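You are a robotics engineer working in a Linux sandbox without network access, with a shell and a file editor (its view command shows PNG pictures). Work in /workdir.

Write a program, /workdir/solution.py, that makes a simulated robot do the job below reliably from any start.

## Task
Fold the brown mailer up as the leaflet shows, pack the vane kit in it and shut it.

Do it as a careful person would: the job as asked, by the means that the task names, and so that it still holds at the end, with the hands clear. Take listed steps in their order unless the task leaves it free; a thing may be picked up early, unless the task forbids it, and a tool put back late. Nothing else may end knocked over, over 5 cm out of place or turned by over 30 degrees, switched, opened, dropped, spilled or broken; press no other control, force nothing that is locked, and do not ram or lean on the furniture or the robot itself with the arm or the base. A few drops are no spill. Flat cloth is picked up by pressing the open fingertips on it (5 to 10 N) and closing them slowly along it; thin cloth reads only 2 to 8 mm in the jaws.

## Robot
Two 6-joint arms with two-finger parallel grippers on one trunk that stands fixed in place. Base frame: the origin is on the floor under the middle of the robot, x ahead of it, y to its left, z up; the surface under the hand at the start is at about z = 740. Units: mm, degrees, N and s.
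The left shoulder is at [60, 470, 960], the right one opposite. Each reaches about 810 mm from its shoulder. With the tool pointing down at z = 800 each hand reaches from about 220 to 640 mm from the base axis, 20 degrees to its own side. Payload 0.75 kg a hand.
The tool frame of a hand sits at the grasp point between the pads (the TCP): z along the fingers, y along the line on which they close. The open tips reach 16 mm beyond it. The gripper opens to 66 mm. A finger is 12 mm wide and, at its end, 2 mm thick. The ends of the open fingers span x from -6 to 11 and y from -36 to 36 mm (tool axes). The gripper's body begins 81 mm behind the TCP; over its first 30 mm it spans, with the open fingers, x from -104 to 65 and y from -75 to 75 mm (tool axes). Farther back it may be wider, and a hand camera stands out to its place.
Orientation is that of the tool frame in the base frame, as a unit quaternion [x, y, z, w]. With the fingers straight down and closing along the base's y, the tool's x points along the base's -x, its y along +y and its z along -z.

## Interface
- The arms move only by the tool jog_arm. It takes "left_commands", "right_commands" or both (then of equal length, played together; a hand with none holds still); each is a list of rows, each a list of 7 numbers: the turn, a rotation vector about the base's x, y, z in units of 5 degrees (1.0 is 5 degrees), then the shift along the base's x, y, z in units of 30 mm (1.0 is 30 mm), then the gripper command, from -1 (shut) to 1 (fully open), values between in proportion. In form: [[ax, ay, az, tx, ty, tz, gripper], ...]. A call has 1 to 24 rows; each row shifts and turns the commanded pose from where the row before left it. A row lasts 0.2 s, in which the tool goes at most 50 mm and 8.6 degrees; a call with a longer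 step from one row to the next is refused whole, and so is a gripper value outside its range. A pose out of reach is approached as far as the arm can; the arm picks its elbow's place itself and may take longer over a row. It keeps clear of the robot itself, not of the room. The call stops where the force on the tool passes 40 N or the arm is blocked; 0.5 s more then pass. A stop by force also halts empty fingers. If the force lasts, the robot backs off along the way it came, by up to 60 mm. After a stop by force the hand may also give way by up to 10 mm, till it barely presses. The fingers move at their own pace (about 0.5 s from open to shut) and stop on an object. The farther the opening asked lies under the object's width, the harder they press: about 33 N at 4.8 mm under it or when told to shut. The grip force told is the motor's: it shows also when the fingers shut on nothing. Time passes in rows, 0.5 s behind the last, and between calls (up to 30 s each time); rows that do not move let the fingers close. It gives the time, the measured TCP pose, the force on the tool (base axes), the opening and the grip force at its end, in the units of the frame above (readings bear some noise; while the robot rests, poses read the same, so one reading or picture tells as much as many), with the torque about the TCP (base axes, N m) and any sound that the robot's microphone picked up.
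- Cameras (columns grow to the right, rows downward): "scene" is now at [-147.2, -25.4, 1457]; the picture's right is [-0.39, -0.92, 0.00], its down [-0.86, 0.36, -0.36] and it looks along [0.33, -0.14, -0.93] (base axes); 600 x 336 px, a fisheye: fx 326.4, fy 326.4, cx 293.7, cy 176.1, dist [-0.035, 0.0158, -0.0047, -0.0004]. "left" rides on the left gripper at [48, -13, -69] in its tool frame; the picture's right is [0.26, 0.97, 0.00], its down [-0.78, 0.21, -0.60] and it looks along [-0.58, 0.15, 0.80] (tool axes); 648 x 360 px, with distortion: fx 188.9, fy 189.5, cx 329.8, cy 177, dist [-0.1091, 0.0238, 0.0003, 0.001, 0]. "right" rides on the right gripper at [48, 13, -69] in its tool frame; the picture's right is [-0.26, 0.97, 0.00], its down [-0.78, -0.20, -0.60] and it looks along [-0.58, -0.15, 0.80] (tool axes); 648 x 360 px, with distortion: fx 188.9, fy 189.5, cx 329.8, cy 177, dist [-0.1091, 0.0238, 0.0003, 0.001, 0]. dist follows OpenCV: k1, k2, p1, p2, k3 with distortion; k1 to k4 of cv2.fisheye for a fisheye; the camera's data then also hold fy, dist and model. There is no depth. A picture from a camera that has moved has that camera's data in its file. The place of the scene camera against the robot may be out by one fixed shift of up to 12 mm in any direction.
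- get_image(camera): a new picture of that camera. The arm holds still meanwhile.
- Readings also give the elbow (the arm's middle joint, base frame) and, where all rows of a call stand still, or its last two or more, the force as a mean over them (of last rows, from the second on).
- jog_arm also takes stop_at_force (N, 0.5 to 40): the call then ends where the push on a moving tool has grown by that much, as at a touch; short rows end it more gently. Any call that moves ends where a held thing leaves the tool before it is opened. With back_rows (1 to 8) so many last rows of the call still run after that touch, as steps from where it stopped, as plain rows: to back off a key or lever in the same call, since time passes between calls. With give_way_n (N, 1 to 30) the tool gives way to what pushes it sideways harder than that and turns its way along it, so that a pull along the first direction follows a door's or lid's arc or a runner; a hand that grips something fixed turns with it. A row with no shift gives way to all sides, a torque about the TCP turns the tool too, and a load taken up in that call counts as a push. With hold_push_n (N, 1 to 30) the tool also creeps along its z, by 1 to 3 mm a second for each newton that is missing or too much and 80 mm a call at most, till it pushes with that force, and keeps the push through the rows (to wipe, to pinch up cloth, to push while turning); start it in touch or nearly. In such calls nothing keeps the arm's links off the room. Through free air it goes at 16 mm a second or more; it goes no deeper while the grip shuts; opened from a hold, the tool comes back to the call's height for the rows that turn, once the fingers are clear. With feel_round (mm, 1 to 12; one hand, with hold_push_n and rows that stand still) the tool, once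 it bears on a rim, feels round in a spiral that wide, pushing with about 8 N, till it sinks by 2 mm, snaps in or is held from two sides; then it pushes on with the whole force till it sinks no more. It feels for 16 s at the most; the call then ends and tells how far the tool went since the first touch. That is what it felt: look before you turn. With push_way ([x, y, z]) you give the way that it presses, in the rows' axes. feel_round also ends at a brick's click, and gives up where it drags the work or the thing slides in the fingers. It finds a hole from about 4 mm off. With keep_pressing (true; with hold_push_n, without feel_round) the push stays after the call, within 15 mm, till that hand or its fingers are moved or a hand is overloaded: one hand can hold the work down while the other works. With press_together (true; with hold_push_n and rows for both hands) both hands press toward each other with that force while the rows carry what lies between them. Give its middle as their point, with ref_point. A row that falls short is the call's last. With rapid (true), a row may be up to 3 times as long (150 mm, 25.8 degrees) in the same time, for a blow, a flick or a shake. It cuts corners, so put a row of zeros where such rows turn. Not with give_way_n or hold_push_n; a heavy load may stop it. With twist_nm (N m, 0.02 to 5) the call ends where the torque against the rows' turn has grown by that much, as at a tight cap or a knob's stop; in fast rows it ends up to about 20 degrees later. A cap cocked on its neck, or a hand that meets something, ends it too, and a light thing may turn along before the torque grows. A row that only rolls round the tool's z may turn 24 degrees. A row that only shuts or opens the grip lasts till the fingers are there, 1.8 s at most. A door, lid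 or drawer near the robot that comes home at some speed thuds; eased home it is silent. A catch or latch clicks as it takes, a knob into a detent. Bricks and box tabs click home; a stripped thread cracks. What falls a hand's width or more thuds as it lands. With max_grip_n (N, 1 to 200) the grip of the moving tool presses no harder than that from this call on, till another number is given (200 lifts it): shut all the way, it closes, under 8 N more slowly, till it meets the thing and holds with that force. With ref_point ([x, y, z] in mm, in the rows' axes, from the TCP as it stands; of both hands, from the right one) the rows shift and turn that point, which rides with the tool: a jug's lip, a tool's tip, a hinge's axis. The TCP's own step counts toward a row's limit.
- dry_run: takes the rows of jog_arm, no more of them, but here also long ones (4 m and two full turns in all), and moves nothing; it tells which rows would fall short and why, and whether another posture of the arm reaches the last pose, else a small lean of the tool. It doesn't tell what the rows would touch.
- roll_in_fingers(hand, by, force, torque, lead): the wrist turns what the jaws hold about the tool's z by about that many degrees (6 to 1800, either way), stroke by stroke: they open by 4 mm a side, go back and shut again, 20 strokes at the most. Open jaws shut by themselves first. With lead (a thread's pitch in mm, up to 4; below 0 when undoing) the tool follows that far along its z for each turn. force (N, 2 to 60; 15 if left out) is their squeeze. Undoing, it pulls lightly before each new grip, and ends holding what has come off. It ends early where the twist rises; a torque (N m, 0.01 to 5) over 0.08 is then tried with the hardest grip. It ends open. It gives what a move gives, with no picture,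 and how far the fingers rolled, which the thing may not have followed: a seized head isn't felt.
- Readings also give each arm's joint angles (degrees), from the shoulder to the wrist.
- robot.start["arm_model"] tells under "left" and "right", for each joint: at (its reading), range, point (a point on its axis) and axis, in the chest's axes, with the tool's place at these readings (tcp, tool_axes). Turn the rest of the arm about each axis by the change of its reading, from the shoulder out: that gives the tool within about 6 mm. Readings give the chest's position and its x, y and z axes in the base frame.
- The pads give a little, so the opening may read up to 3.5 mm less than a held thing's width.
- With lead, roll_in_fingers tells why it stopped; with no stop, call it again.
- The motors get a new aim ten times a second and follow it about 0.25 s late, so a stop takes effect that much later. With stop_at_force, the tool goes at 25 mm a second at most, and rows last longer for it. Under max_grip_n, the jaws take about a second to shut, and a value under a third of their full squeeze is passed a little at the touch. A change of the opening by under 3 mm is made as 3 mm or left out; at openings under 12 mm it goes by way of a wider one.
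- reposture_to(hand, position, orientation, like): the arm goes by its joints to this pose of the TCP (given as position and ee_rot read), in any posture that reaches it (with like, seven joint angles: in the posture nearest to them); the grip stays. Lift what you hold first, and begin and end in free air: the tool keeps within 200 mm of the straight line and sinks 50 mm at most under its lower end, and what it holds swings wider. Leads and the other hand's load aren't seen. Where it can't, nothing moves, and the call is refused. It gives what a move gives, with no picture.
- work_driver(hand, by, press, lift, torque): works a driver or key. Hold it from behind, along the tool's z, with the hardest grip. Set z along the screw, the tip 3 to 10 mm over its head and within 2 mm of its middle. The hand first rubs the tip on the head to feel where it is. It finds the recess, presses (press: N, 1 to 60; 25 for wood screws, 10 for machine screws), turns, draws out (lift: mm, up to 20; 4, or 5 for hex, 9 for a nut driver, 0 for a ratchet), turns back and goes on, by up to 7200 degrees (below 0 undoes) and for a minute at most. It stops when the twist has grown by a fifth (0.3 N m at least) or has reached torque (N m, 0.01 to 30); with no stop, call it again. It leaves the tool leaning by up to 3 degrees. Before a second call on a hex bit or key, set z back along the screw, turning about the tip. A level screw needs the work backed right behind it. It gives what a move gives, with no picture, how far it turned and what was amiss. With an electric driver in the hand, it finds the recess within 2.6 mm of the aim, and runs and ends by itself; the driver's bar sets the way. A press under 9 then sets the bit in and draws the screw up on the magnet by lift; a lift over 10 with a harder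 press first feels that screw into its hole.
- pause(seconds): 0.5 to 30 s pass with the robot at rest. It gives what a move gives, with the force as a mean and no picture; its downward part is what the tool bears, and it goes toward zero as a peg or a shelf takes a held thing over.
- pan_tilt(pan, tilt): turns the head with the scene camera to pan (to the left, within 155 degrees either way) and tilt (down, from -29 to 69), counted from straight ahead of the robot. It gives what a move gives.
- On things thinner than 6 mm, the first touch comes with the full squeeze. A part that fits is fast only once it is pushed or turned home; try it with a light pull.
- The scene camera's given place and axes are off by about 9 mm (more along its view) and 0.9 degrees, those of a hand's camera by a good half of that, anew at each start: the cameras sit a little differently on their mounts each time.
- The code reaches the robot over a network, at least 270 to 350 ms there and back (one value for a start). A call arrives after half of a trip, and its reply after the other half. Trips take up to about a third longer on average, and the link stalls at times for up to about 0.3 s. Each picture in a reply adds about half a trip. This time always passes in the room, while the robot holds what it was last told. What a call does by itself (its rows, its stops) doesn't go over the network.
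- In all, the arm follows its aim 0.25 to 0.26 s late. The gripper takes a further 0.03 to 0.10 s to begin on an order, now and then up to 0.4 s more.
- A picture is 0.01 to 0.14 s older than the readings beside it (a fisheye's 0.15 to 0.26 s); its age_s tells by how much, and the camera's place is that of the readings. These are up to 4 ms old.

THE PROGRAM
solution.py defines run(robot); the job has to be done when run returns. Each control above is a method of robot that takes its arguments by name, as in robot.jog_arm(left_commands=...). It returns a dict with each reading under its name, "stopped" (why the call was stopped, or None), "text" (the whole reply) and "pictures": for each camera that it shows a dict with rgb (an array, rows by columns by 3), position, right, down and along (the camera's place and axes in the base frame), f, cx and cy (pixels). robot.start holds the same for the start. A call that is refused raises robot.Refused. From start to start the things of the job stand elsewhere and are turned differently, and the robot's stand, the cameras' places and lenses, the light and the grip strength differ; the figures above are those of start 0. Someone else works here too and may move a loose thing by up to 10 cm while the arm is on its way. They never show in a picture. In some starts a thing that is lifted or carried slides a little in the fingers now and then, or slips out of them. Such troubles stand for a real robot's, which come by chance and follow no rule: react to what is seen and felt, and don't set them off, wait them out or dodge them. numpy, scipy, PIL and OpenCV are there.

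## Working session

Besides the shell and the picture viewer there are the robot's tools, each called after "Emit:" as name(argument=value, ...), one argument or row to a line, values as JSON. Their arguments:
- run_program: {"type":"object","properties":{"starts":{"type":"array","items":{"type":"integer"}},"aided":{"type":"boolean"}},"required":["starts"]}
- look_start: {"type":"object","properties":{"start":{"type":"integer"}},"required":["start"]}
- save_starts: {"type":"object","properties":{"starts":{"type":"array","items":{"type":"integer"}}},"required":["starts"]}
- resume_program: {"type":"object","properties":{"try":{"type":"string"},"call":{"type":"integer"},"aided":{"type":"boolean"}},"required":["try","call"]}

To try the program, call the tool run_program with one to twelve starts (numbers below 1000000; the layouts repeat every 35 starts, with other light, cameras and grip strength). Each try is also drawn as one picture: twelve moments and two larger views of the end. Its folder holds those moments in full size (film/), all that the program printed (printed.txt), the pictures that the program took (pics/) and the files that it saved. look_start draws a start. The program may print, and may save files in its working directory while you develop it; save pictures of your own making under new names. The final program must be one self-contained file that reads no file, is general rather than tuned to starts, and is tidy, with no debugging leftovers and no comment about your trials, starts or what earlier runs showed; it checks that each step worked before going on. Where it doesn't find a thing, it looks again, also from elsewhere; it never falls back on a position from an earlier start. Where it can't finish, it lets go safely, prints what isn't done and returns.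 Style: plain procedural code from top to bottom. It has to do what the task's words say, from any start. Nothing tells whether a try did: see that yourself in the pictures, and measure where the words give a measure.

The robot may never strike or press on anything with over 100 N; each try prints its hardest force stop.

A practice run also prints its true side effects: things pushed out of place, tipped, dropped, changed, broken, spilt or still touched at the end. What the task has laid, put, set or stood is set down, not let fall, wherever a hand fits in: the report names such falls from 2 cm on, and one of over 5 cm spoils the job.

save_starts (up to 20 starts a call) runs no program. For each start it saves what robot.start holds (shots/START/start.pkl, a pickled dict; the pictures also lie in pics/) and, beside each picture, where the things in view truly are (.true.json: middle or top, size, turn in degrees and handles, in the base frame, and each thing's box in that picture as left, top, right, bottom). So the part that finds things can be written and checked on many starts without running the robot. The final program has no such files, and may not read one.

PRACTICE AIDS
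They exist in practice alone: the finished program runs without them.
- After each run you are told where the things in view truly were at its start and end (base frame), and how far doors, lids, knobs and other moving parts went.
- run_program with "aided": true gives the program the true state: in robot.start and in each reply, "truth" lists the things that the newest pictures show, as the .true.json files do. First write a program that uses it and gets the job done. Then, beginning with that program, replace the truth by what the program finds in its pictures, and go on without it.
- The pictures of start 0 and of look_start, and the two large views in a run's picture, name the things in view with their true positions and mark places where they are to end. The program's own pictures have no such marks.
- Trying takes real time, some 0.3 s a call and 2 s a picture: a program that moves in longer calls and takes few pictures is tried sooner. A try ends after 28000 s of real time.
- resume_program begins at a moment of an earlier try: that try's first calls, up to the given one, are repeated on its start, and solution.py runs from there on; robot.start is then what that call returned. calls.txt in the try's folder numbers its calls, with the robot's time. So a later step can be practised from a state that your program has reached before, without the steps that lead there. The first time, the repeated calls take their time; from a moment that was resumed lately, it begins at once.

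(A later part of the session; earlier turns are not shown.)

```bash
cd /workdir && cat src/e_fold.py src/f_ears.py
```

```text
# ---------------------------------------------------------------- the front and the back

def inward(hand):
    """The heading of a hand that reaches in from its own side of the mailer."""
    return 90.0 - 90.0 * SIDE[hand]


def taken_along(pose, place):
    """The pose that goes with the mailer if that is put in another place."""
    turn = rz(place[2] - S['x'][PLACE][2])
    return pose._replace(place=np.r_[place[:2], TABLE] + turn @ (pose.place - mailer_pose()[0]), axes=turn @ pose.axes)


def caught_up(hand):
    """The mailer has gone along with the hand that holds it, by as much as that is off its goal across the front wall."""
    across = mailer_pose()[1][:, 1]
    S['x'][PLACE][:2] += across[:2] * (across @ (tip_pose(hand).place - goal_pose(hand).place))


def carry(robot, hand, place):
    """The hand that holds the mailer takes it along the table to another place."""
    pose, start = goal_pose(hand), S['x'][PLACE].copy()
    way = [taken_along(pose, p)._replace(push=np.zeros(3)) for p in np.linspace(start, start + offset_from(place), 5)]
    move(robot, hand, way + [way[-1]._replace(push=pose.push)], step=10)
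    S['x'][PLACE] = place
    may_have_moved(3, 3)
    feel(hand, 1, 8, 'the front wall')


def wall_pose(hand, name, turn, radius=40.0, lag=0.0, opening=CARD, touch=-4.0, push=0.0, rise=0.0, x=78.0, tilt=None):
    """A hand astride the front or back wall, with its fingertips at this radius from the crease. The hand may lag
    behind the wall's turn; its outer finger then meets the wall touch mm up from its tip. The base may rise from the back."""
    side = 1 if name == 'back' else -1
    tilt = tilt or 48.5 + 1.5 * side
    origin, frame = mailer_pose()
    wall, plane = [rx(side * (t - 90) - rise) for t in (turn, turn - lag)]
    crease = [-SIDE[hand] * x, 52.5, CARD / 2] + rx(-rise) @ [0, 52.5 * (side - 1), 0]
    point = crease + wall @ [0, side * CARD / 2, radius + touch] + plane @ [0, -side * opening / 2, -touch]
    grip = grip_for(opening) if opening > 12 else -1.0
    return Pose(origin + frame @ point, frame @ plane @ axes(inward(hand), tilt), grip, -push * UP)


def pry_pose(tip, force=0.0, grip=None, opening=OPENING, drag=0.0):
    """The right hand with one fingertip on the base and the other beyond the front wall's edge, tipped over the first."""
    origin, frame = mailer_pose()
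    inner = np.array([46, -52.5 + 8 - (OPENING - opening) / 2, CARD])
    return Pose(origin + frame @ (inner - rx(-tip)[:, 1] * opening / 2), frame @ rx(-tip) @ axes(180), grip,
                frame @ [0, drag, -force])


def scoop_pose(turn, lag=0.0, opening=CARD, depth=10.0, push=0.0):
    """The left hand, low and from the front, with the front wall's edge this far up its lower finger."""
    pose = wall_pose('left', 'front', turn, 53 - depth, lag, opening, depth, push, x=44, tilt=16)
    return pose._replace(axes=pose.axes @ rz(180))


def skimming(gap, height, push=0.0):
    """The same hand a gap short of the edge, with that finger at this height over the table."""
    return shifted(scoop_pose(8, -23, OPENING, push=push), mailer_pose()[1] @ [0, -gap, height])


def tipping():
    return [wall_pose('left', 'front', 62 - 0.35 * rise, push=2, rise=rise, x=60) for rise in np.linspace(0, 82, 8)]


def overbending(hand, name, radius, x):
    """The hand turns a wall in its jaws till it leans over the base; then the wall swivels on between the fingertips."""
    way = []
    for turn in (75, 90, 105, 120, 129, 138, 146.5):
        lag = max(turn - 122, 0)
        pose = wall_pose(hand, name, turn, radius, lag, CARD + 10 * np.sin(np.radians(lag)), 0, (turn - 50) / 5.5, x=x)
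        way.append(pose._replace(grip=-1.0))
    return way


def pry_edge(robot):
    """One right fingertip bears on the base; the other pinches the front wall's edge against it and takes it up a little
    by friction. The hand first feels for the table and the base, to lie level with them."""
    lowest = []
    for tip, rise in ((-7, 5.3), (3, 0)):
        touch = shifted(pry_pose(tip, grip=1.0), rise * UP)
        move(robot, 'right', [shifted(touch, 3 * UP), touch, touch._replace(push=-5 * UP)], step=5)
        now = tip_pose('right')
        lowest.append(now.place[2] - abs(now.axes[2, 1]) * OPENING / 2)
    level = np.clip(-2.0 - np.degrees((lowest[1] - lowest[0] - CARD) / OPENING), -4, -1)
    move(robot, 'right', [pry_pose(level, 5), pry_pose(level, 15)], step=3)
    move(robot, 'right', [pry_pose(level, 15, grip_for(53))], rest=1, max_grip_n=10.5)
    caught_up('right')
    return [pry_pose(level + tip, 15, opening=width('right'), drag=3) for tip in (0.3, 1.5, 4.5, 8.5)]


def scoop_front(robot):
    """The left hand slips a finger under the edge that the right one pries up and bends the wall till it stays a little up.
    Then it slips the finger further under and takes the wall deep in its jaws."""
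    go(robot, left=[skimming(48, 8)], right=[shifted(pry_pose(-7), 15 * UP)], step=15)
    settle(robot, 'right')
    move(robot, 'left', [skimming(48, 0), skimming(48, 0, 3)], step=4)
    height = tip_pose('left').place[2] - goal_pose('left').place[2] + 3
    move(robot, 'left', [skimming(48, height + 1), skimming(36, height)], step=5)
    height -= tip_pose('left').place[2] - goal_pose('left').place[2]
    prying = pry_edge(robot)
    go(robot, left=[skimming(gap, height) for gap in (32, 28, 24, 18, 1)], right=prying, step=6, rest=1)
    go(robot, left=[scoop_pose(*row) for row in ((14, -17, 58), (20, -13, 45), (27, -9, 32), (35, -4, 18), (44, 0))],
       right=[pry_pose(6, 15, 1.0), pry_pose(11, 15), pry_pose(15, 15)], step=6, rest=1, max_grip_n=200)
    feel('left', 1, 8, 'the front wall')
    expect('front', 20, 8)
    wait(robot, 3)
    move(robot, 'left', [scoop_pose(32, -4), scoop_pose(20, -13, 48), skimming(0, height + 2), skimming(-13, height + 1)], step=6)
    move(robot, 'left', [scoop_pose(*row, 22) for row in ((24, -10, 42), (32, -5, 24), (40, 0, CARD))], step=6, rest=1)
    feel('left', 1, 8, 'the front wall')


def break_front(robot):
    """Bends the flat front wall for the first time, so that it stays half up."""
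    bending = [scoop_pose(turn, depth=22, push=turn / 15) for turn in (40, 55, 70, 85, 100)]
    travel(robot, then=bending, left=skimming(48, 30))
    travel(robot, then=[pry_pose(0)], right=shifted(pry_pose(0, grip=1.0), 60 * UP))
    look(robot, 'left')
    look(robot, 'right')
    scoop_front(robot)
    lift_off(robot, 'right', 70, 20)
    go_home(robot, 'right')
    move(robot, 'left', bending, step=8)
    wait(robot, 3)
    feel('left', 1, 8, 'the front wall')
    move(robot, 'left', [scoop_pose(75, depth=22, push=2), scoop_pose(54, depth=22)], step=10)
    move(robot, 'left', [scoop_pose(52, 0, 30, 22)], rest=1)
    lift_off(robot, 'left', 50, 20)
    expect('front', 50, 6)
    may_have_moved(6, 3)


def tip_base(robot):
    """The left hand tips the base up while the right hand holds the back wall down, which bends the back crease."""
    holder = at(55, 70, CARD + 2, 180, 35, -90, 30, grip=-1.0)
    travel(robot, then=[holder], right=shifted(holder, 60 * UP))
    press(robot, 18, right=holder)
    move(robot, 'left', tipping(), step=12)
    wait(robot, 8)
    move(robot, 'left', tipping()[:3:-1], step=15)
    lift_off(robot, 'right', 30, 30)
    go_home(robot, 'right')
    move(robot, 'left', tipping()[3::-1], step=15)
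    expect('back', 38, 6)
    feel('left', 1, 8, 'the front wall')


def overbend(robot, hand, name, x):
    """Bends the wall that is in the jaws far past upright and keeps it there, so that it stays upright afterwards."""
    move(robot, hand, overbending(hand, name, 44, x)[:2], step=10)
    feel(hand, 1, 10, f'the {name} wall')
    radius = tip_pose(hand).place[2] - TABLE - CARD / 2
    caught_up(hand)
    move(robot, hand, overbending(hand, name, radius, x)[2:4], step=8)
    radius = np.clip((tip_pose(hand).place[2] - TABLE - CARD / 2) / np.sin(np.radians(120)), 34, radius)
    way = overbending(hand, name, radius, x)
    move(robot, hand, way[4:], step=6, rest=1, max_grip_n=13)
    for seconds in (0.5, 4, 8):
        bear_down(robot, hand, 24)
        wait(robot, seconds)
    expect(name, 86, 5)
    for side in HANDS:
        expect(f'{side} {name} ear', -8, 4)
    feel(hand, 1, 14, f'the {name} wall')
    move(robot, hand, [p._replace(push=p.push / 3) for p in way[-2:1:-1]] + [wall_pose(hand, name, 92, radius, x=x)], step=10)
    move(robot, hand, [wall_pose(hand, name, 90, radius, x=x)._replace(grip=grip_for(28))], rest=1, max_grip_n=200)
    lift_off(robot, hand, 50, 20)
    may_have_moved(6, 3)


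def grasp_wall(robot, hand, name, x, then=()):
    """Takes the end of a wall that has come up some way into the jaws."""
    def astride():
        return wall_pose(hand, name, angle(name), 46, lag=min(angle(name) - 52, 0), touch=8, x=x)

    then = [*then, *(taken_along(p, WORK_PLACE) for p in overbending(hand, name, 40, x))]
    travel(robot, then, **{hand: backed(astride(), 80)._replace(grip=grip_for(44))})
    look(robot, hand)
    move(robot, hand, [backed(astride(), d)._replace(grip=grip_for(44)) for d in (60, 0)], step=15)
    settle(robot, hand)
    move(robot, hand, [astride()], rest=3)
    move(robot, hand, [wall_pose(hand, name, 62, 46, push=4, x=x)], step=8)
    feel(hand, 1, 10, f'the {name} wall')
    expect(name, 62, 3)


def lay_base_down(robot):
    """With its back wall half up, the mailer can rock over onto its lid. A fingertip on its raised side tips it back."""
    go_home(robot)
    pic = take(robot, 'scene')
    may_have_moved(8, 3)
    if track(pic) < 0.75 and has_fallen(pic):
        arc = [fingertip('left', at(-165, 52.5 - 75 * np.cos(a), CARD + 3 + 75 * np.sin(a)).place)
               for a in np.radians(np.linspace(angle('back') + 15, 0, 6))]
        travel(robot, then=arc, left=shifted(arc[0], 80 * UP))
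        move(robot, 'left', arc + [shifted(arc[-1], 30 * UP)], step=8)
        may_have_moved(10, 5)


def raise_front(robot):
    """Stands the front wall up, and on the way uses it as a handle to break the back crease."""
    lay_base_down(robot)
    survey(robot, ['front'], ['back'])
    if angle('front') < 28:
        square_up(robot)
        break_front(robot)
    grasp_wall(robot, 'left', 'front', 60, [taken_along(p, SECOND_PLACE) for p in tipping()])
    for _ in range(3):
        if angle('back') < 25:
            carry(robot, 'left', SECOND_PLACE)
            look(robot, 'scene')
            tip_base(robot)
            carry(robot, 'left', WORK_PLACE)
            find_bend(take(robot, 'scene'), ['back'])
    if angle('back') < 25:
        raise Trouble('the back wall does not come up')
    if np.abs(offset_from(WORK_PLACE)).max() > 8:
        carry(robot, 'left', WORK_PLACE)
    look(robot, 'scene')
    overbend(robot, 'left', 'front', 60)


def raise_back(robot):
    """Stands the back wall up, and bends it over anew as long as it leans."""
    lay_base_down(robot)
    survey(robot, ['back'])
    if angle('back') < 84:
        bring_back(robot)
        grasp_wall(robot, 'right', 'back', 76)
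        overbend(robot, 'right', 'back', 76)
        survey(robot, ['back'])
    if angle('back') < 84 - S['mishaps'] / 2:
        raise Trouble('the back wall has sprung back')


# ---------------------------------------------------------------- the ears

def holding(hand, opening=CARD, turn=90.0, push=0.0):
    return wall_pose(hand, 'front', turn, 28, opening=CARD, push=push, x=36, tilt=38)._replace(grip=grip_for(opening))


def hold(robot, hand):
    """Takes the front wall deep in the jaws and bears down on it, which keeps the mailer still and that wall upright.
    A mailer that has strayed is taken back to its place."""
    turn = np.clip(angle('front'), 70, 90)
    travel(robot, then=[holding(hand)], **{hand: backed(holding(hand, 40, turn), 75)})
    look(robot, hand)
    move(robot, hand, [backed(holding(hand, 40, turn), 50), holding(hand, 30, turn)], step=15)
    settle(robot, hand)
    move(robot, hand, [holding(hand, 0, turn)], rest=1, max_grip_n=200)
    move(robot, hand, [holding(hand, 0, push=6)], step=6)
    feel(hand, 1, 5, 'the front wall')
    expect('front', 90, 1.5)
    if strayed(13, 4):
        carry(robot, hand, WORK_PLACE)


def let_go(robot, hand):
    move(robot, hand, [holding(hand, 0), holding(hand, 26)], rest=1)
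    move(robot, hand, [backed(holding(hand, 26), 55)], step=15)
    expect('front', 88, 3)
    may_have_moved(3, 2)


def strayed(mm, degrees):
    """Whether the mailer is this far from its place; after a mishap, less counts."""
    off = offset_from(WORK_PLACE) * (2.5 if S['mishaps'] else 1)
    return np.hypot(*off[:2]) > mm or abs(off[2]) > degrees


def bring_back(robot, holder='left'):
    """Puts the half-folded mailer back where the hands reach round it, if it has strayed far."""
    if abs(offset_from(WORK_PLACE)[0]) > 45:
        hand = 'left' if S['x'][PLACE][1] > 0 else 'right'
        spot = at(0, -15, CARD + 1 + KIT[2] * ('kit' in S['done'])).place
        travel(robot, **{hand: fingertip(hand, spot + 110 * UP)})
        slide(robot, **{hand: np.linspace(spot, spot + [*offset_from(WORK_PLACE)[:2], 0], 5)})
        S['x'][PLACE][:2] = WORK_PLACE[:2]
        may_have_moved(10, 5)
        survey(robot)
    if strayed(20, 7):
        hold(robot, holder)
        let_go(robot, holder)
        survey(robot)


# a flap's turn; the sweeping fingertip's radius, distance from the flap and height over an ear's foot; swing, opening
SWEEP = ((0, 36, 4, 14, 28, 40), (25, 36, 3, 14, 20, 40), (55, 33, 4, 16, 8, 40), (90, 27, 3, 22, 0, 40),
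         (115, 23, 2, 25, 0, 34), (135, 21, 1.5, 25, 0, 24), (155, 20, 1.5, 25, 0, 14), (172, 19, 1.5, 25, 0, 0))
# how far off a flap's plane the sweep begins
BERTH = {'front ear': 31, 'back ear': 25, 'wing': 18}


def lid_plane(height):
    """How far behind the base's middle the raised lid is at this height."""
    leans = np.radians([90 - angle('back'), 90 - angle('back') - angle('lid')])
    return 52.5 + np.tan(leans) @ [53, height - 54.25]


def flap_way(hand, flap):
    """One finger sweeps an ear or a wing round its crease while the other comes up behind the panel that it hangs on;
    then the jaws pinch both."""
    s, w = -SIDE[hand], -1 if flap == 'front ear' else 1
    panel = lid_plane(112) if flap == 'wing' else 52.5
    way = []
    for turn, radius, off, height, swing, opening in ((0, 36, BERTH[flap], 14, 28, BERTH[flap] + 23), *SWEEP):
        crease, tilt = 84.9, 49 + min(turn, 90) / 15
        if flap == 'front ear':
            tilt, swing = 45, 0
        elif flap == 'wing':
            crease, tilt, radius, height, swing = 77.1, 62, min(radius, 33), 112, min(swing, 20)
        c, n = np.cos(np.radians(turn)), np.sin(np.radians(turn))
        x, y = crease + radius * c + off * n, panel - radius * n + off * c
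        way.append(at(s * x, w * y, height, inward(hand) + s * swing, tilt, grip=grip_for(opening),
                      finger=(0, -w * max(opening, 6) / 2, 0)))
    return way


def fold_flap(robot, hand, flap):
    """Folds an ear or a wing flat onto its panel, from where it springs back to a right angle."""
    name = f'{hand} {flap}'
    way = flap_way(hand, flap)
    travel(robot, then=way, **{hand: shifted(backed(way[0], 50), 20 * UP)})
    look(robot, hand)
    way = flap_way(hand, flap)
    move(robot, hand, [backed(way[0], 35), way[0]], step=15)
    move(robot, hand, way[1:5], step=6)
    expect(name, 50, 25)
    move(robot, hand, way[5:], step=6)
    feel(hand, 2.7, 6, f'the {name}')
    S['done'].add(name)
    expect(name, 92, 6)
    move(robot, hand, way[-2:3:-1] + [backed(way[4], 25)], step=10)
    move(robot, hand, [backed(way[4], 60)])


def fold_ears(robot, hand):
    survey(robot)
    bring_back(robot)
    hold(robot, OTHER[hand])
    for flap in ('back ear', 'front ear'):
        if f'{hand} {flap}' not in S['done']:
            fold_flap(robot, hand, flap)
    let_go(robot, OTHER[hand])
```

```bash
cd /workdir && cat src/b_see.py
```

```text
# ---------------------------------------------------------------- what is known
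# One vector holds every estimate, with one covariance: each arm's joint errors, the scene camera's error,
# the mailer's place and turn, its crease angles, and the passing error of the camera in use.

JOINTS = {'left': slice(0, 6), 'right': slice(6, 12)}
HEAD, PLACE, ANGLES, JITTER = slice(12, 18), slice(18, 21), slice(21, 37), slice(37, 43)
CAMERA_AXES = np.array([[0.2558, -0.7764, -0.576], [0.9667, 0.2058, 0.1519], [0.0006, -0.5957, 0.8032]])

S = {}


def start_state(robot):
    spread = np.r_[[0.7, 1.0, 1.0, 2.5, 2.5, 2.5] * 2, [6, 6, 9, 0.7, 0.7, 0.7], [20, 20, 5], [0.05] * 16, [1] * 6]
    S.update(x=np.zeros(43), P=np.diag(spread**2), lying='base', reply=robot.start, head=None, white={}, mount={}, aim={},
             goal={}, sent={}, lead={}, trail={}, push={}, grip={}, clicks=0, mishaps=0, done=set(), carrying=False)
    S['x'][PLACE] = WORK_PLACE
    for hand in HANDS:
        flip = np.diag([1, SIDE[hand], 1])
        S['mount'][hand] = (flip @ [47.5, -13.0, -69.6], flip @ CAMERA_AXES @ np.diag([SIDE[hand], 1, 1]))
        S['grip'][hand] = 1.0
        S['trail'][hand] = np.array([[0.25, 1.8, 0.6, 0.35, 0.35, 0.4], [-0.25, -0.4, -0.3, -0.35, -0.35, -0.4]])
        rest_where_it_is(hand)


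def reading(hand):
    reply = S['reply']
    return np.array(reply[hand + '_position'], float), Rotation.from_quat(reply[hand + '_ee_rot']).as_matrix()


def width(hand):
    return S['reply'][hand + '_gripper_width']


def joints(hand):
    return inverse(hand, *reading(hand), np.delete(S['reply'][hand + '_joint angles'], 2) * SENSE[hand])


def mailer_pose(x=None):
    px, py, turn = (S['x'] if x is None else x)[PLACE]
    return np.array([px, py, TABLE]), rz(turn)


def angle(name):
    return S['x'][ANGLES][CREASES.index(name)]


def forget(index, spread):
    """Cuts estimates loose from the others and gives them a new spread."""
    for i, s in zip(index, np.broadcast_to(spread, len(index))):
        S['P'][i, :] = S['P'][:, i] = 0
        S['P'][i, i] = s * s


def expect(name, value, spread):
    i = ANGLES.start + CREASES.index(name)
    S['x'][i] = value
    forget([i], spread)


def may_have_moved(mm, degrees):
    S['P'][PLACE, PLACE] += np.diag([mm * mm, mm * mm, degrees * degrees])


def may_have_bent(degrees):
    if angle('front') > 20:
        S['P'][ANGLES, ANGLES] += np.eye(len(CREASES)) * degrees**2


# ---------------------------------------------------------------- cameras

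def project(pic, pts):
    """Pixels of points that are given in the camera's own axes."""
    z = np.maximum(pts[..., 2], 1.0)
    x, y = pts[..., 0] / z, pts[..., 1] / z
    k, r2 = pic['dist'], x * x + y * y
    if pic['model'] == 'fisheye':
        r = np.sqrt(r2) + 1e-9
        t = np.arctan(r)
        s = t * (1 + k[0] * t**2 + k[1] * t**4 + k[2] * t**6 + k[3] * t**8) / r
        u, v = x * s, y * s
    else:
        near = np.minimum(r2, 6.0)
        s = 1 + k[0] * near + k[1] * near**2
        u = x * s + 2 * k[2] * x * y + k[3] * (r2 + 2 * x * x)
        v = y * s + k[2] * (r2 + 2 * y * y) + 2 * k[3] * x * y
    return np.stack([pic['f'] * u + pic['cx'], pic['fy'] * v + pic['cy']], -1)


def take(robot, camera):
    pic = dict(robot.get_image(camera=camera)['pictures'][camera], name=camera)
    if camera in HANDS:
        pic['joints'] = joints(camera)
    rgb = cv2.GaussianBlur(pic['rgb'].astype(np.float32), (0, 0), 0.7)
    red, blue, light = rgb[..., 0], rgb[..., 2], rgb.max(2)
    plain = (light > 0.7 * np.percentile(light, 90)) & (np.abs(red - blue) < 0.25 * light)
    if camera not in S['white']:
        S['white'][camera] = np.median(rgb[plain], 0)
    rgb = rgb / S['white'][camera]
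    light, brown = rgb.max(2), rgb[..., 0] - rgb[..., 2]
    vote = (np.where(brown > 0.22 * light, 1, -1) * (light > 0.4)).astype(np.float32)
    return dict(pic, light=light, brown=brown, vote=vote, blue=rgb[..., 2] - rgb[..., :2].max(2))


def camera_pose(pic, x=None):
    x = S['x'] if x is None else x
    if pic['name'] == 'scene':
        R = np.column_stack([pic['right'], pic['down'], pic['along']]) @ rotmat(x[HEAD][3:])
        p = pic['position'] + R @ x[HEAD][:3]
    else:
        hand = pic['name']
        p, R = forward(hand, pic['joints'] + x[JOINTS[hand]])
        p, R = p + R @ S['mount'][hand][0], R @ S['mount'][hand][1]
    return p + x[JITTER][:3], rotmat(x[JITTER][3:]) @ R


def pixels(pic, points, x=None):
    p, R = camera_pose(pic, x)
    return project(pic, (points - p) @ R)


def sample(image, uv, outside=0.0):
    return map_coordinates(image, [uv[..., 1], uv[..., 0]], order=1, cval=outside)


def finger_edges():
    """Points on the outline of the open fingertips in the tool's axes, each with the way its edge runs."""
    points, runs = [], []
    for s in (-1, 1):
        a, b = np.array([-1.8, 33 * s, 16]), np.array([8.4, 33.15 * s, 16])
        from_a, from_b = np.array([-0.32, 0.08 * s, -1]), np.array([0.2, 0.43 * s, -1])
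        for t in np.arange(2, 26, 1.5):
            points += [a + from_a * t, b + from_b * t]
            runs += [-from_a * s, from_b * s]
        for t in np.arange(0.2, 0.81, 0.075):
            points.append(a + (b - a) * t)
            runs.append(unit(b - a) * s)
    return np.array(points), np.array(runs)


def find_mount(pic):
    """Finds where the camera sits on the hand from the open fingertips in its picture."""
    hand = pic['name']
    place, axes = S['mount'][hand]
    points, runs = finger_edges()

    def seen(shift):
        return project(pic, (points - place - shift[..., None, :]) @ axes)

    run = project(pic, (points + 0.1 * runs - place) @ axes) - seen(np.zeros(3))
    out = np.c_[run[:, 1], -run[:, 0]] / np.linalg.norm(run, axis=1)[:, None]
    dark = np.minimum(pic['light'], 0.6)
    best = np.zeros(3)
    for step, count, gap, blur in ((1.5, 10, 2.5, 1.5), (0.5, 4, 1.2, 0.7), (0.15, 4, 0.8, 0.4)):
        span = np.arange(-count, count + 1) * step
        shifts = best + np.stack(np.meshgrid(span, span, span), -1).reshape(-1, 3)
        uv, image = seen(shifts), cv2.GaussianBlur(dark if step > 0.2 else pic['light'], (0, 0), blur)
        score = (sample(image, uv + gap * out) - sample(image, uv - gap * out)).mean(1)
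        best = shifts[score.argmax()]
    uv = seen(best)
    contrast = sample(dark, uv + 2.5 * out) - sample(dark, uv - 2.5 * out)
    if np.mean(contrast > 0.1) < 0.75:
        return False
    S['mount'][hand] = (place + best, axes)
    return True


# ---------------------------------------------------------------- following the mailer in pictures

def folded(x, panel, flat):
    """Base-frame places of points of the flat blank."""
    frames = panel_frames(x[ANGLES], S['lying']).values()
    R, t = np.array([f[0] for f in frames]), np.array([f[1] for f in frames])
    origin, axes = mailer_pose(x)
    return (np.einsum('nij,nj->ni', R[panel], flat) + t[panel]) @ axes.T + origin


def silhouette(pic, x):
    """The mailer's expected outline: the rim points on it, their pixels, the outward directions, and its mask."""
    faces = [np.c_[RIM_PLACE, np.full(len(RIM_PLACE), z)] for z in (0.0, CARD)]
    under, over = [pixels(pic, folded(x, RIM_PANEL, f), x) for f in faces]
    along = pixels(pic, folded(x, RIM_PANEL, faces[1] + np.c_[-RIM_OUT[:, 1], RIM_OUT[:, 0], 0 * RIM_PANEL]), x) - over
    stretch = np.linalg.norm(along, axis=1) + 1e-9
    out = np.c_[along[:, 1], -along[:, 0]] / stretch[:, None]
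    mask = np.zeros(pic['light'].shape, np.uint8)
    for k in range(len(PANELS)):
        rims = [np.round(np.clip(uv[RIM_PANEL == k], -3000, 3000) * 8).astype(np.int32) for uv in (under, over)]
        for rim in rims + [(rims[0] + rims[1]) // 2]:
            cv2.fillPoly(mask, [rim], 1, shift=3)
    mask = mask.astype(np.float32)
    found = []
    for way in (out, -out):
        upper = ((over - under) * way).sum(1) > 0
        uv = np.where(upper[:, None], over, under)
        free = sum(sample(mask, uv + d * way, 1.0) for d in (2.0, 3.5, 5.0)) < 0.3
        keep = np.flatnonzero(free & (sample(mask, uv - 2 * way) > 0.7) & RIM_PLAIN & (stretch > 0.12))
        found.append((RIM_PANEL[keep], np.where(upper[:, None], faces[1], faces[0])[keep], uv[keep], way[keep]))
    return [np.concatenate(part) for part in zip(*found)] + [mask]


def card_edges(pic, uv, out, reach):
    """How far along each outward direction the card gives way to the table, and whether such an edge was found."""
    steps = np.arange(-np.ceil(reach.max()) - 3, np.ceil(reach.max()) + 3.1, 0.5)
    line = uv[:, None] + steps[:, None] * out[:, None]
    brown, light = sample(pic['brown'], line), sample(pic['light'], line)
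    fall = brown[:, 4:-8] - brown[:, 8:-4]
    inside, outside = brown[:, :-12], brown[:, 12:]
    good = (inside > 0.22 * light[:, :-12]) & (inside > 0.09) & (outside < 0.17 * light[:, 12:]) & (light[:, 12:] > 0.45)
    steps = steps[6:-6]
    score = fall * good * (np.abs(steps) <= reach[:, None]) * (1 - 0.4 * (steps / reach[:, None])**2)
    rows, best = np.arange(len(uv))[:, None], score.argmax(1)[:, None]
    around = np.clip(best + np.arange(-3, 4), 0, len(steps) - 1)
    weight = np.maximum(fall[rows, around] - 0.4 * fall[rows, best], 0) + 1e-9
    return (weight * steps[around]).sum(1) / weight.sum(1), score.max(1) > 0.03


def track(pic, rounds=9):
    """Brings the estimates into line with the mailer's outline in a picture. Gives the share of it that fits."""
    S['x'][JITTER] = 0
    forget(range(JITTER.start, JITTER.stop), [0.6] * 3 + [0.2] * 3)
    if pic['name'] in HANDS:
        S['P'][JOINTS[pic['name']], JOINTS[pic['name']]] += np.eye(6) * 0.07**2
    prior, x = S['x'], S['x'].copy()
    known = np.linalg.inv(S['P'])
    P = S['P']
    active = np.r_[HEAD if pic['name'] == 'scene' else JOINTS[pic['name']], PLACE, ANGLES, JITTER]
    for i in range(rounds):
        panel, flat, uv, out, _ = silhouette(pic, x)
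        if len(uv) < 10:
            return 0.0
        J = np.zeros((len(uv), len(x)))
        for j in active:
            nudged = x.copy()
            nudged[j] += 0.02
            J[:, j] = ((pixels(pic, folded(nudged, panel, flat), nudged) - uv) * out).sum(1) / 0.02
        doubt = np.sqrt(np.einsum('ni,ij,nj->n', J, S['P'], J)) * 0.62**i
        miss, found = card_edges(pic, uv, out, np.clip(2.5 + 2.5 * doubt, 2.5, 40))
        step = np.zeros(len(x))
        for _ in range(4):
            weight = found / (1 + ((miss - J @ step) / (0.7 + doubt))**2) / (1.5 + doubt)**2
            P = np.linalg.inv(known + J.T @ (weight[:, None] * J))
            step = P @ (J.T @ (weight * miss) + known @ (prior - x))
        x = x + step
    visible = (sample(pic['light'], uv + 3 * out) > 0.45) & (sample(pic['light'], uv - 3 * out) > 0.3)
    fits = found & (np.abs(miss) < 1.5)
    share = (fits & visible).sum() / (visible.sum() + 10.0)
    if share > 0.4:
        S.update(x=x, P=P)
    return share


def from_above(pic, height, xs, ys):
    """Pixels of a level grid, for looking at the picture as a map."""
    X, Y = np.meshgrid(xs, ys, indexing='ij')
    return pixels(pic, np.stack([X, Y, np.full_like(X, height)], -1))


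def find_mailer(pic):
    """Searches the whole table for the mailer's shape as it is folded now."""
    cell = 5.0
    xs, ys = np.arange(-200, 1000, cell), np.arange(-700, 800, cell)
    vote = sample(pic['vote'], from_above(pic, TABLE, xs, ys))
    eye, x = camera_pose(pic)[0], S['x'].copy()
    best = (-1.0,)
    for turn in np.arange(-180, 180, 3.0):
        x[PLACE.stop - 1] = turn
        rim = folded(x, RIM_PANEL, np.c_[RIM_PLACE, np.zeros(len(RIM_PLACE))]) - eye
        cast = (eye + rim * (TABLE - eye[2]) / rim[:, 2:])[:, :2] - x[PLACE][:2]
        shape = np.zeros((121, 121), np.uint8)
        for k in range(len(PANELS)):
            cv2.fillPoly(shape, [np.round((cast[RIM_PANEL == k, ::-1] / cell + 60) * 8).astype(np.int32)], 1, shift=3)
        template = 2.0 * shape - cv2.dilate(shape, np.ones((7, 7)))
        score = cv2.matchTemplate(vote, template.astype(np.float32), cv2.TM_CCORR) / np.abs(template).sum()
        i, j = np.unravel_index(score.argmax(), score.shape)
        best = max(best, (score[i, j], xs[i + 60], ys[j + 60], turn))
    if best[0] > 0.35:
        S['x'][PLACE] = best[1:]
        forget(range(PLACE.start, PLACE.stop), [15, 15, 3])


def has_fallen(pic):
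    """Whether the mailer lies on its back wall and lid, with its base in the air. If so, its place is taken from the picture."""
    x, P, fits = S['x'], S['P'], []
    for S['lying'], bend in (('base', 0), ('base', 36), ('base', 60), ('base', 85), ('back', 36), ('back', 60)):
        S.update(x=x.copy(), P=P.copy())
        expect('back', bend, 8)
        find_mailer(pic)
        fits.append((track(pic), S['lying'] == 'back' and angle('back') > 15, S['x'], S['P']))
    _, fallen, *estimates = max(fits, key=lambda fit: fit[0])
    S['lying'] = 'base'
    S['x'], S['P'] = estimates if fallen else (x, P)
    return fallen


def find_bend(pic, names):
    """Picks the bend of these creases, all alike, with which the mailer best covers what is brown in a picture."""
    def likeness(bend):
        x = S['x'].copy()
        x[[ANGLES.start + CREASES.index(name) for name in names]] = bend
        return (silhouette(pic, x)[-1] * pic['vote']).sum() - 1.5 * abs(bend - angle(names[0]))

    best = max([angle(names[0]), *range(-18, 97, 6)], key=likeness)
    for name in names:
        expect(name, best, 5)


KIT = np.array([86.0, 48.0, 26.0])


def find_kit(pic, floor=TABLE):
    """Place and turn of the blue box with the white label, or None."""
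    blue = ((pic['blue'] > 0.1) & (pic['blue'] > 0.2 * pic['light'])).astype(np.uint8)
    count, labels = cv2.connectedComponents(cv2.dilate(blue, np.ones((5, 5))))
    xs, ys = np.arange(50, 750, 8.0), np.arange(-550, 550, 8.0)
    grid = from_above(pic, floor + KIT[2] / 2, xs, ys)
    corners = np.array([[x, y, z] for x in (-0.5, 0.5) for y in (-0.5, 0.5) for z in (0, 1)]) * KIT
    ways = np.array([rz(a)[:2, 0] for a in range(0, 360, 12)]).T
    best = (0.04, None)
    for k in range(1, count):
        blob = np.argwhere((labels == k) & (blue > 0))[:, ::-1]
        if len(blob) < 50:
            continue
        inside = cv2.fillConvexPoly(np.zeros_like(blue), cv2.convexHull(blob.astype(np.int32)), 1)
        gap = np.linalg.norm(grid - blob.mean(0), axis=2)
        if not 0.15 < blue[inside > 0].mean() < 0.85 or gap.min() > 12:
            continue
        i, j = np.unravel_index(gap.argmin(), gap.shape)
        extent = (blob @ ways).max(0)

        def miss(kit):
            short = (pixels(pic, corners @ rz(kit[2]).T + [kit[0], kit[1], floor]) @ ways).max(0) - extent
            return short - 0.75 * short.mean()

        for turn in (0, 60, 120):
            fit = least_squares(miss, [xs[i], ys[j], turn], loss='soft_l1')
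            error = np.sqrt(np.mean(fit.fun**2) / inside.sum())
            if error < best[0]:
                best = (error, fit.x)
    return best[1]
```

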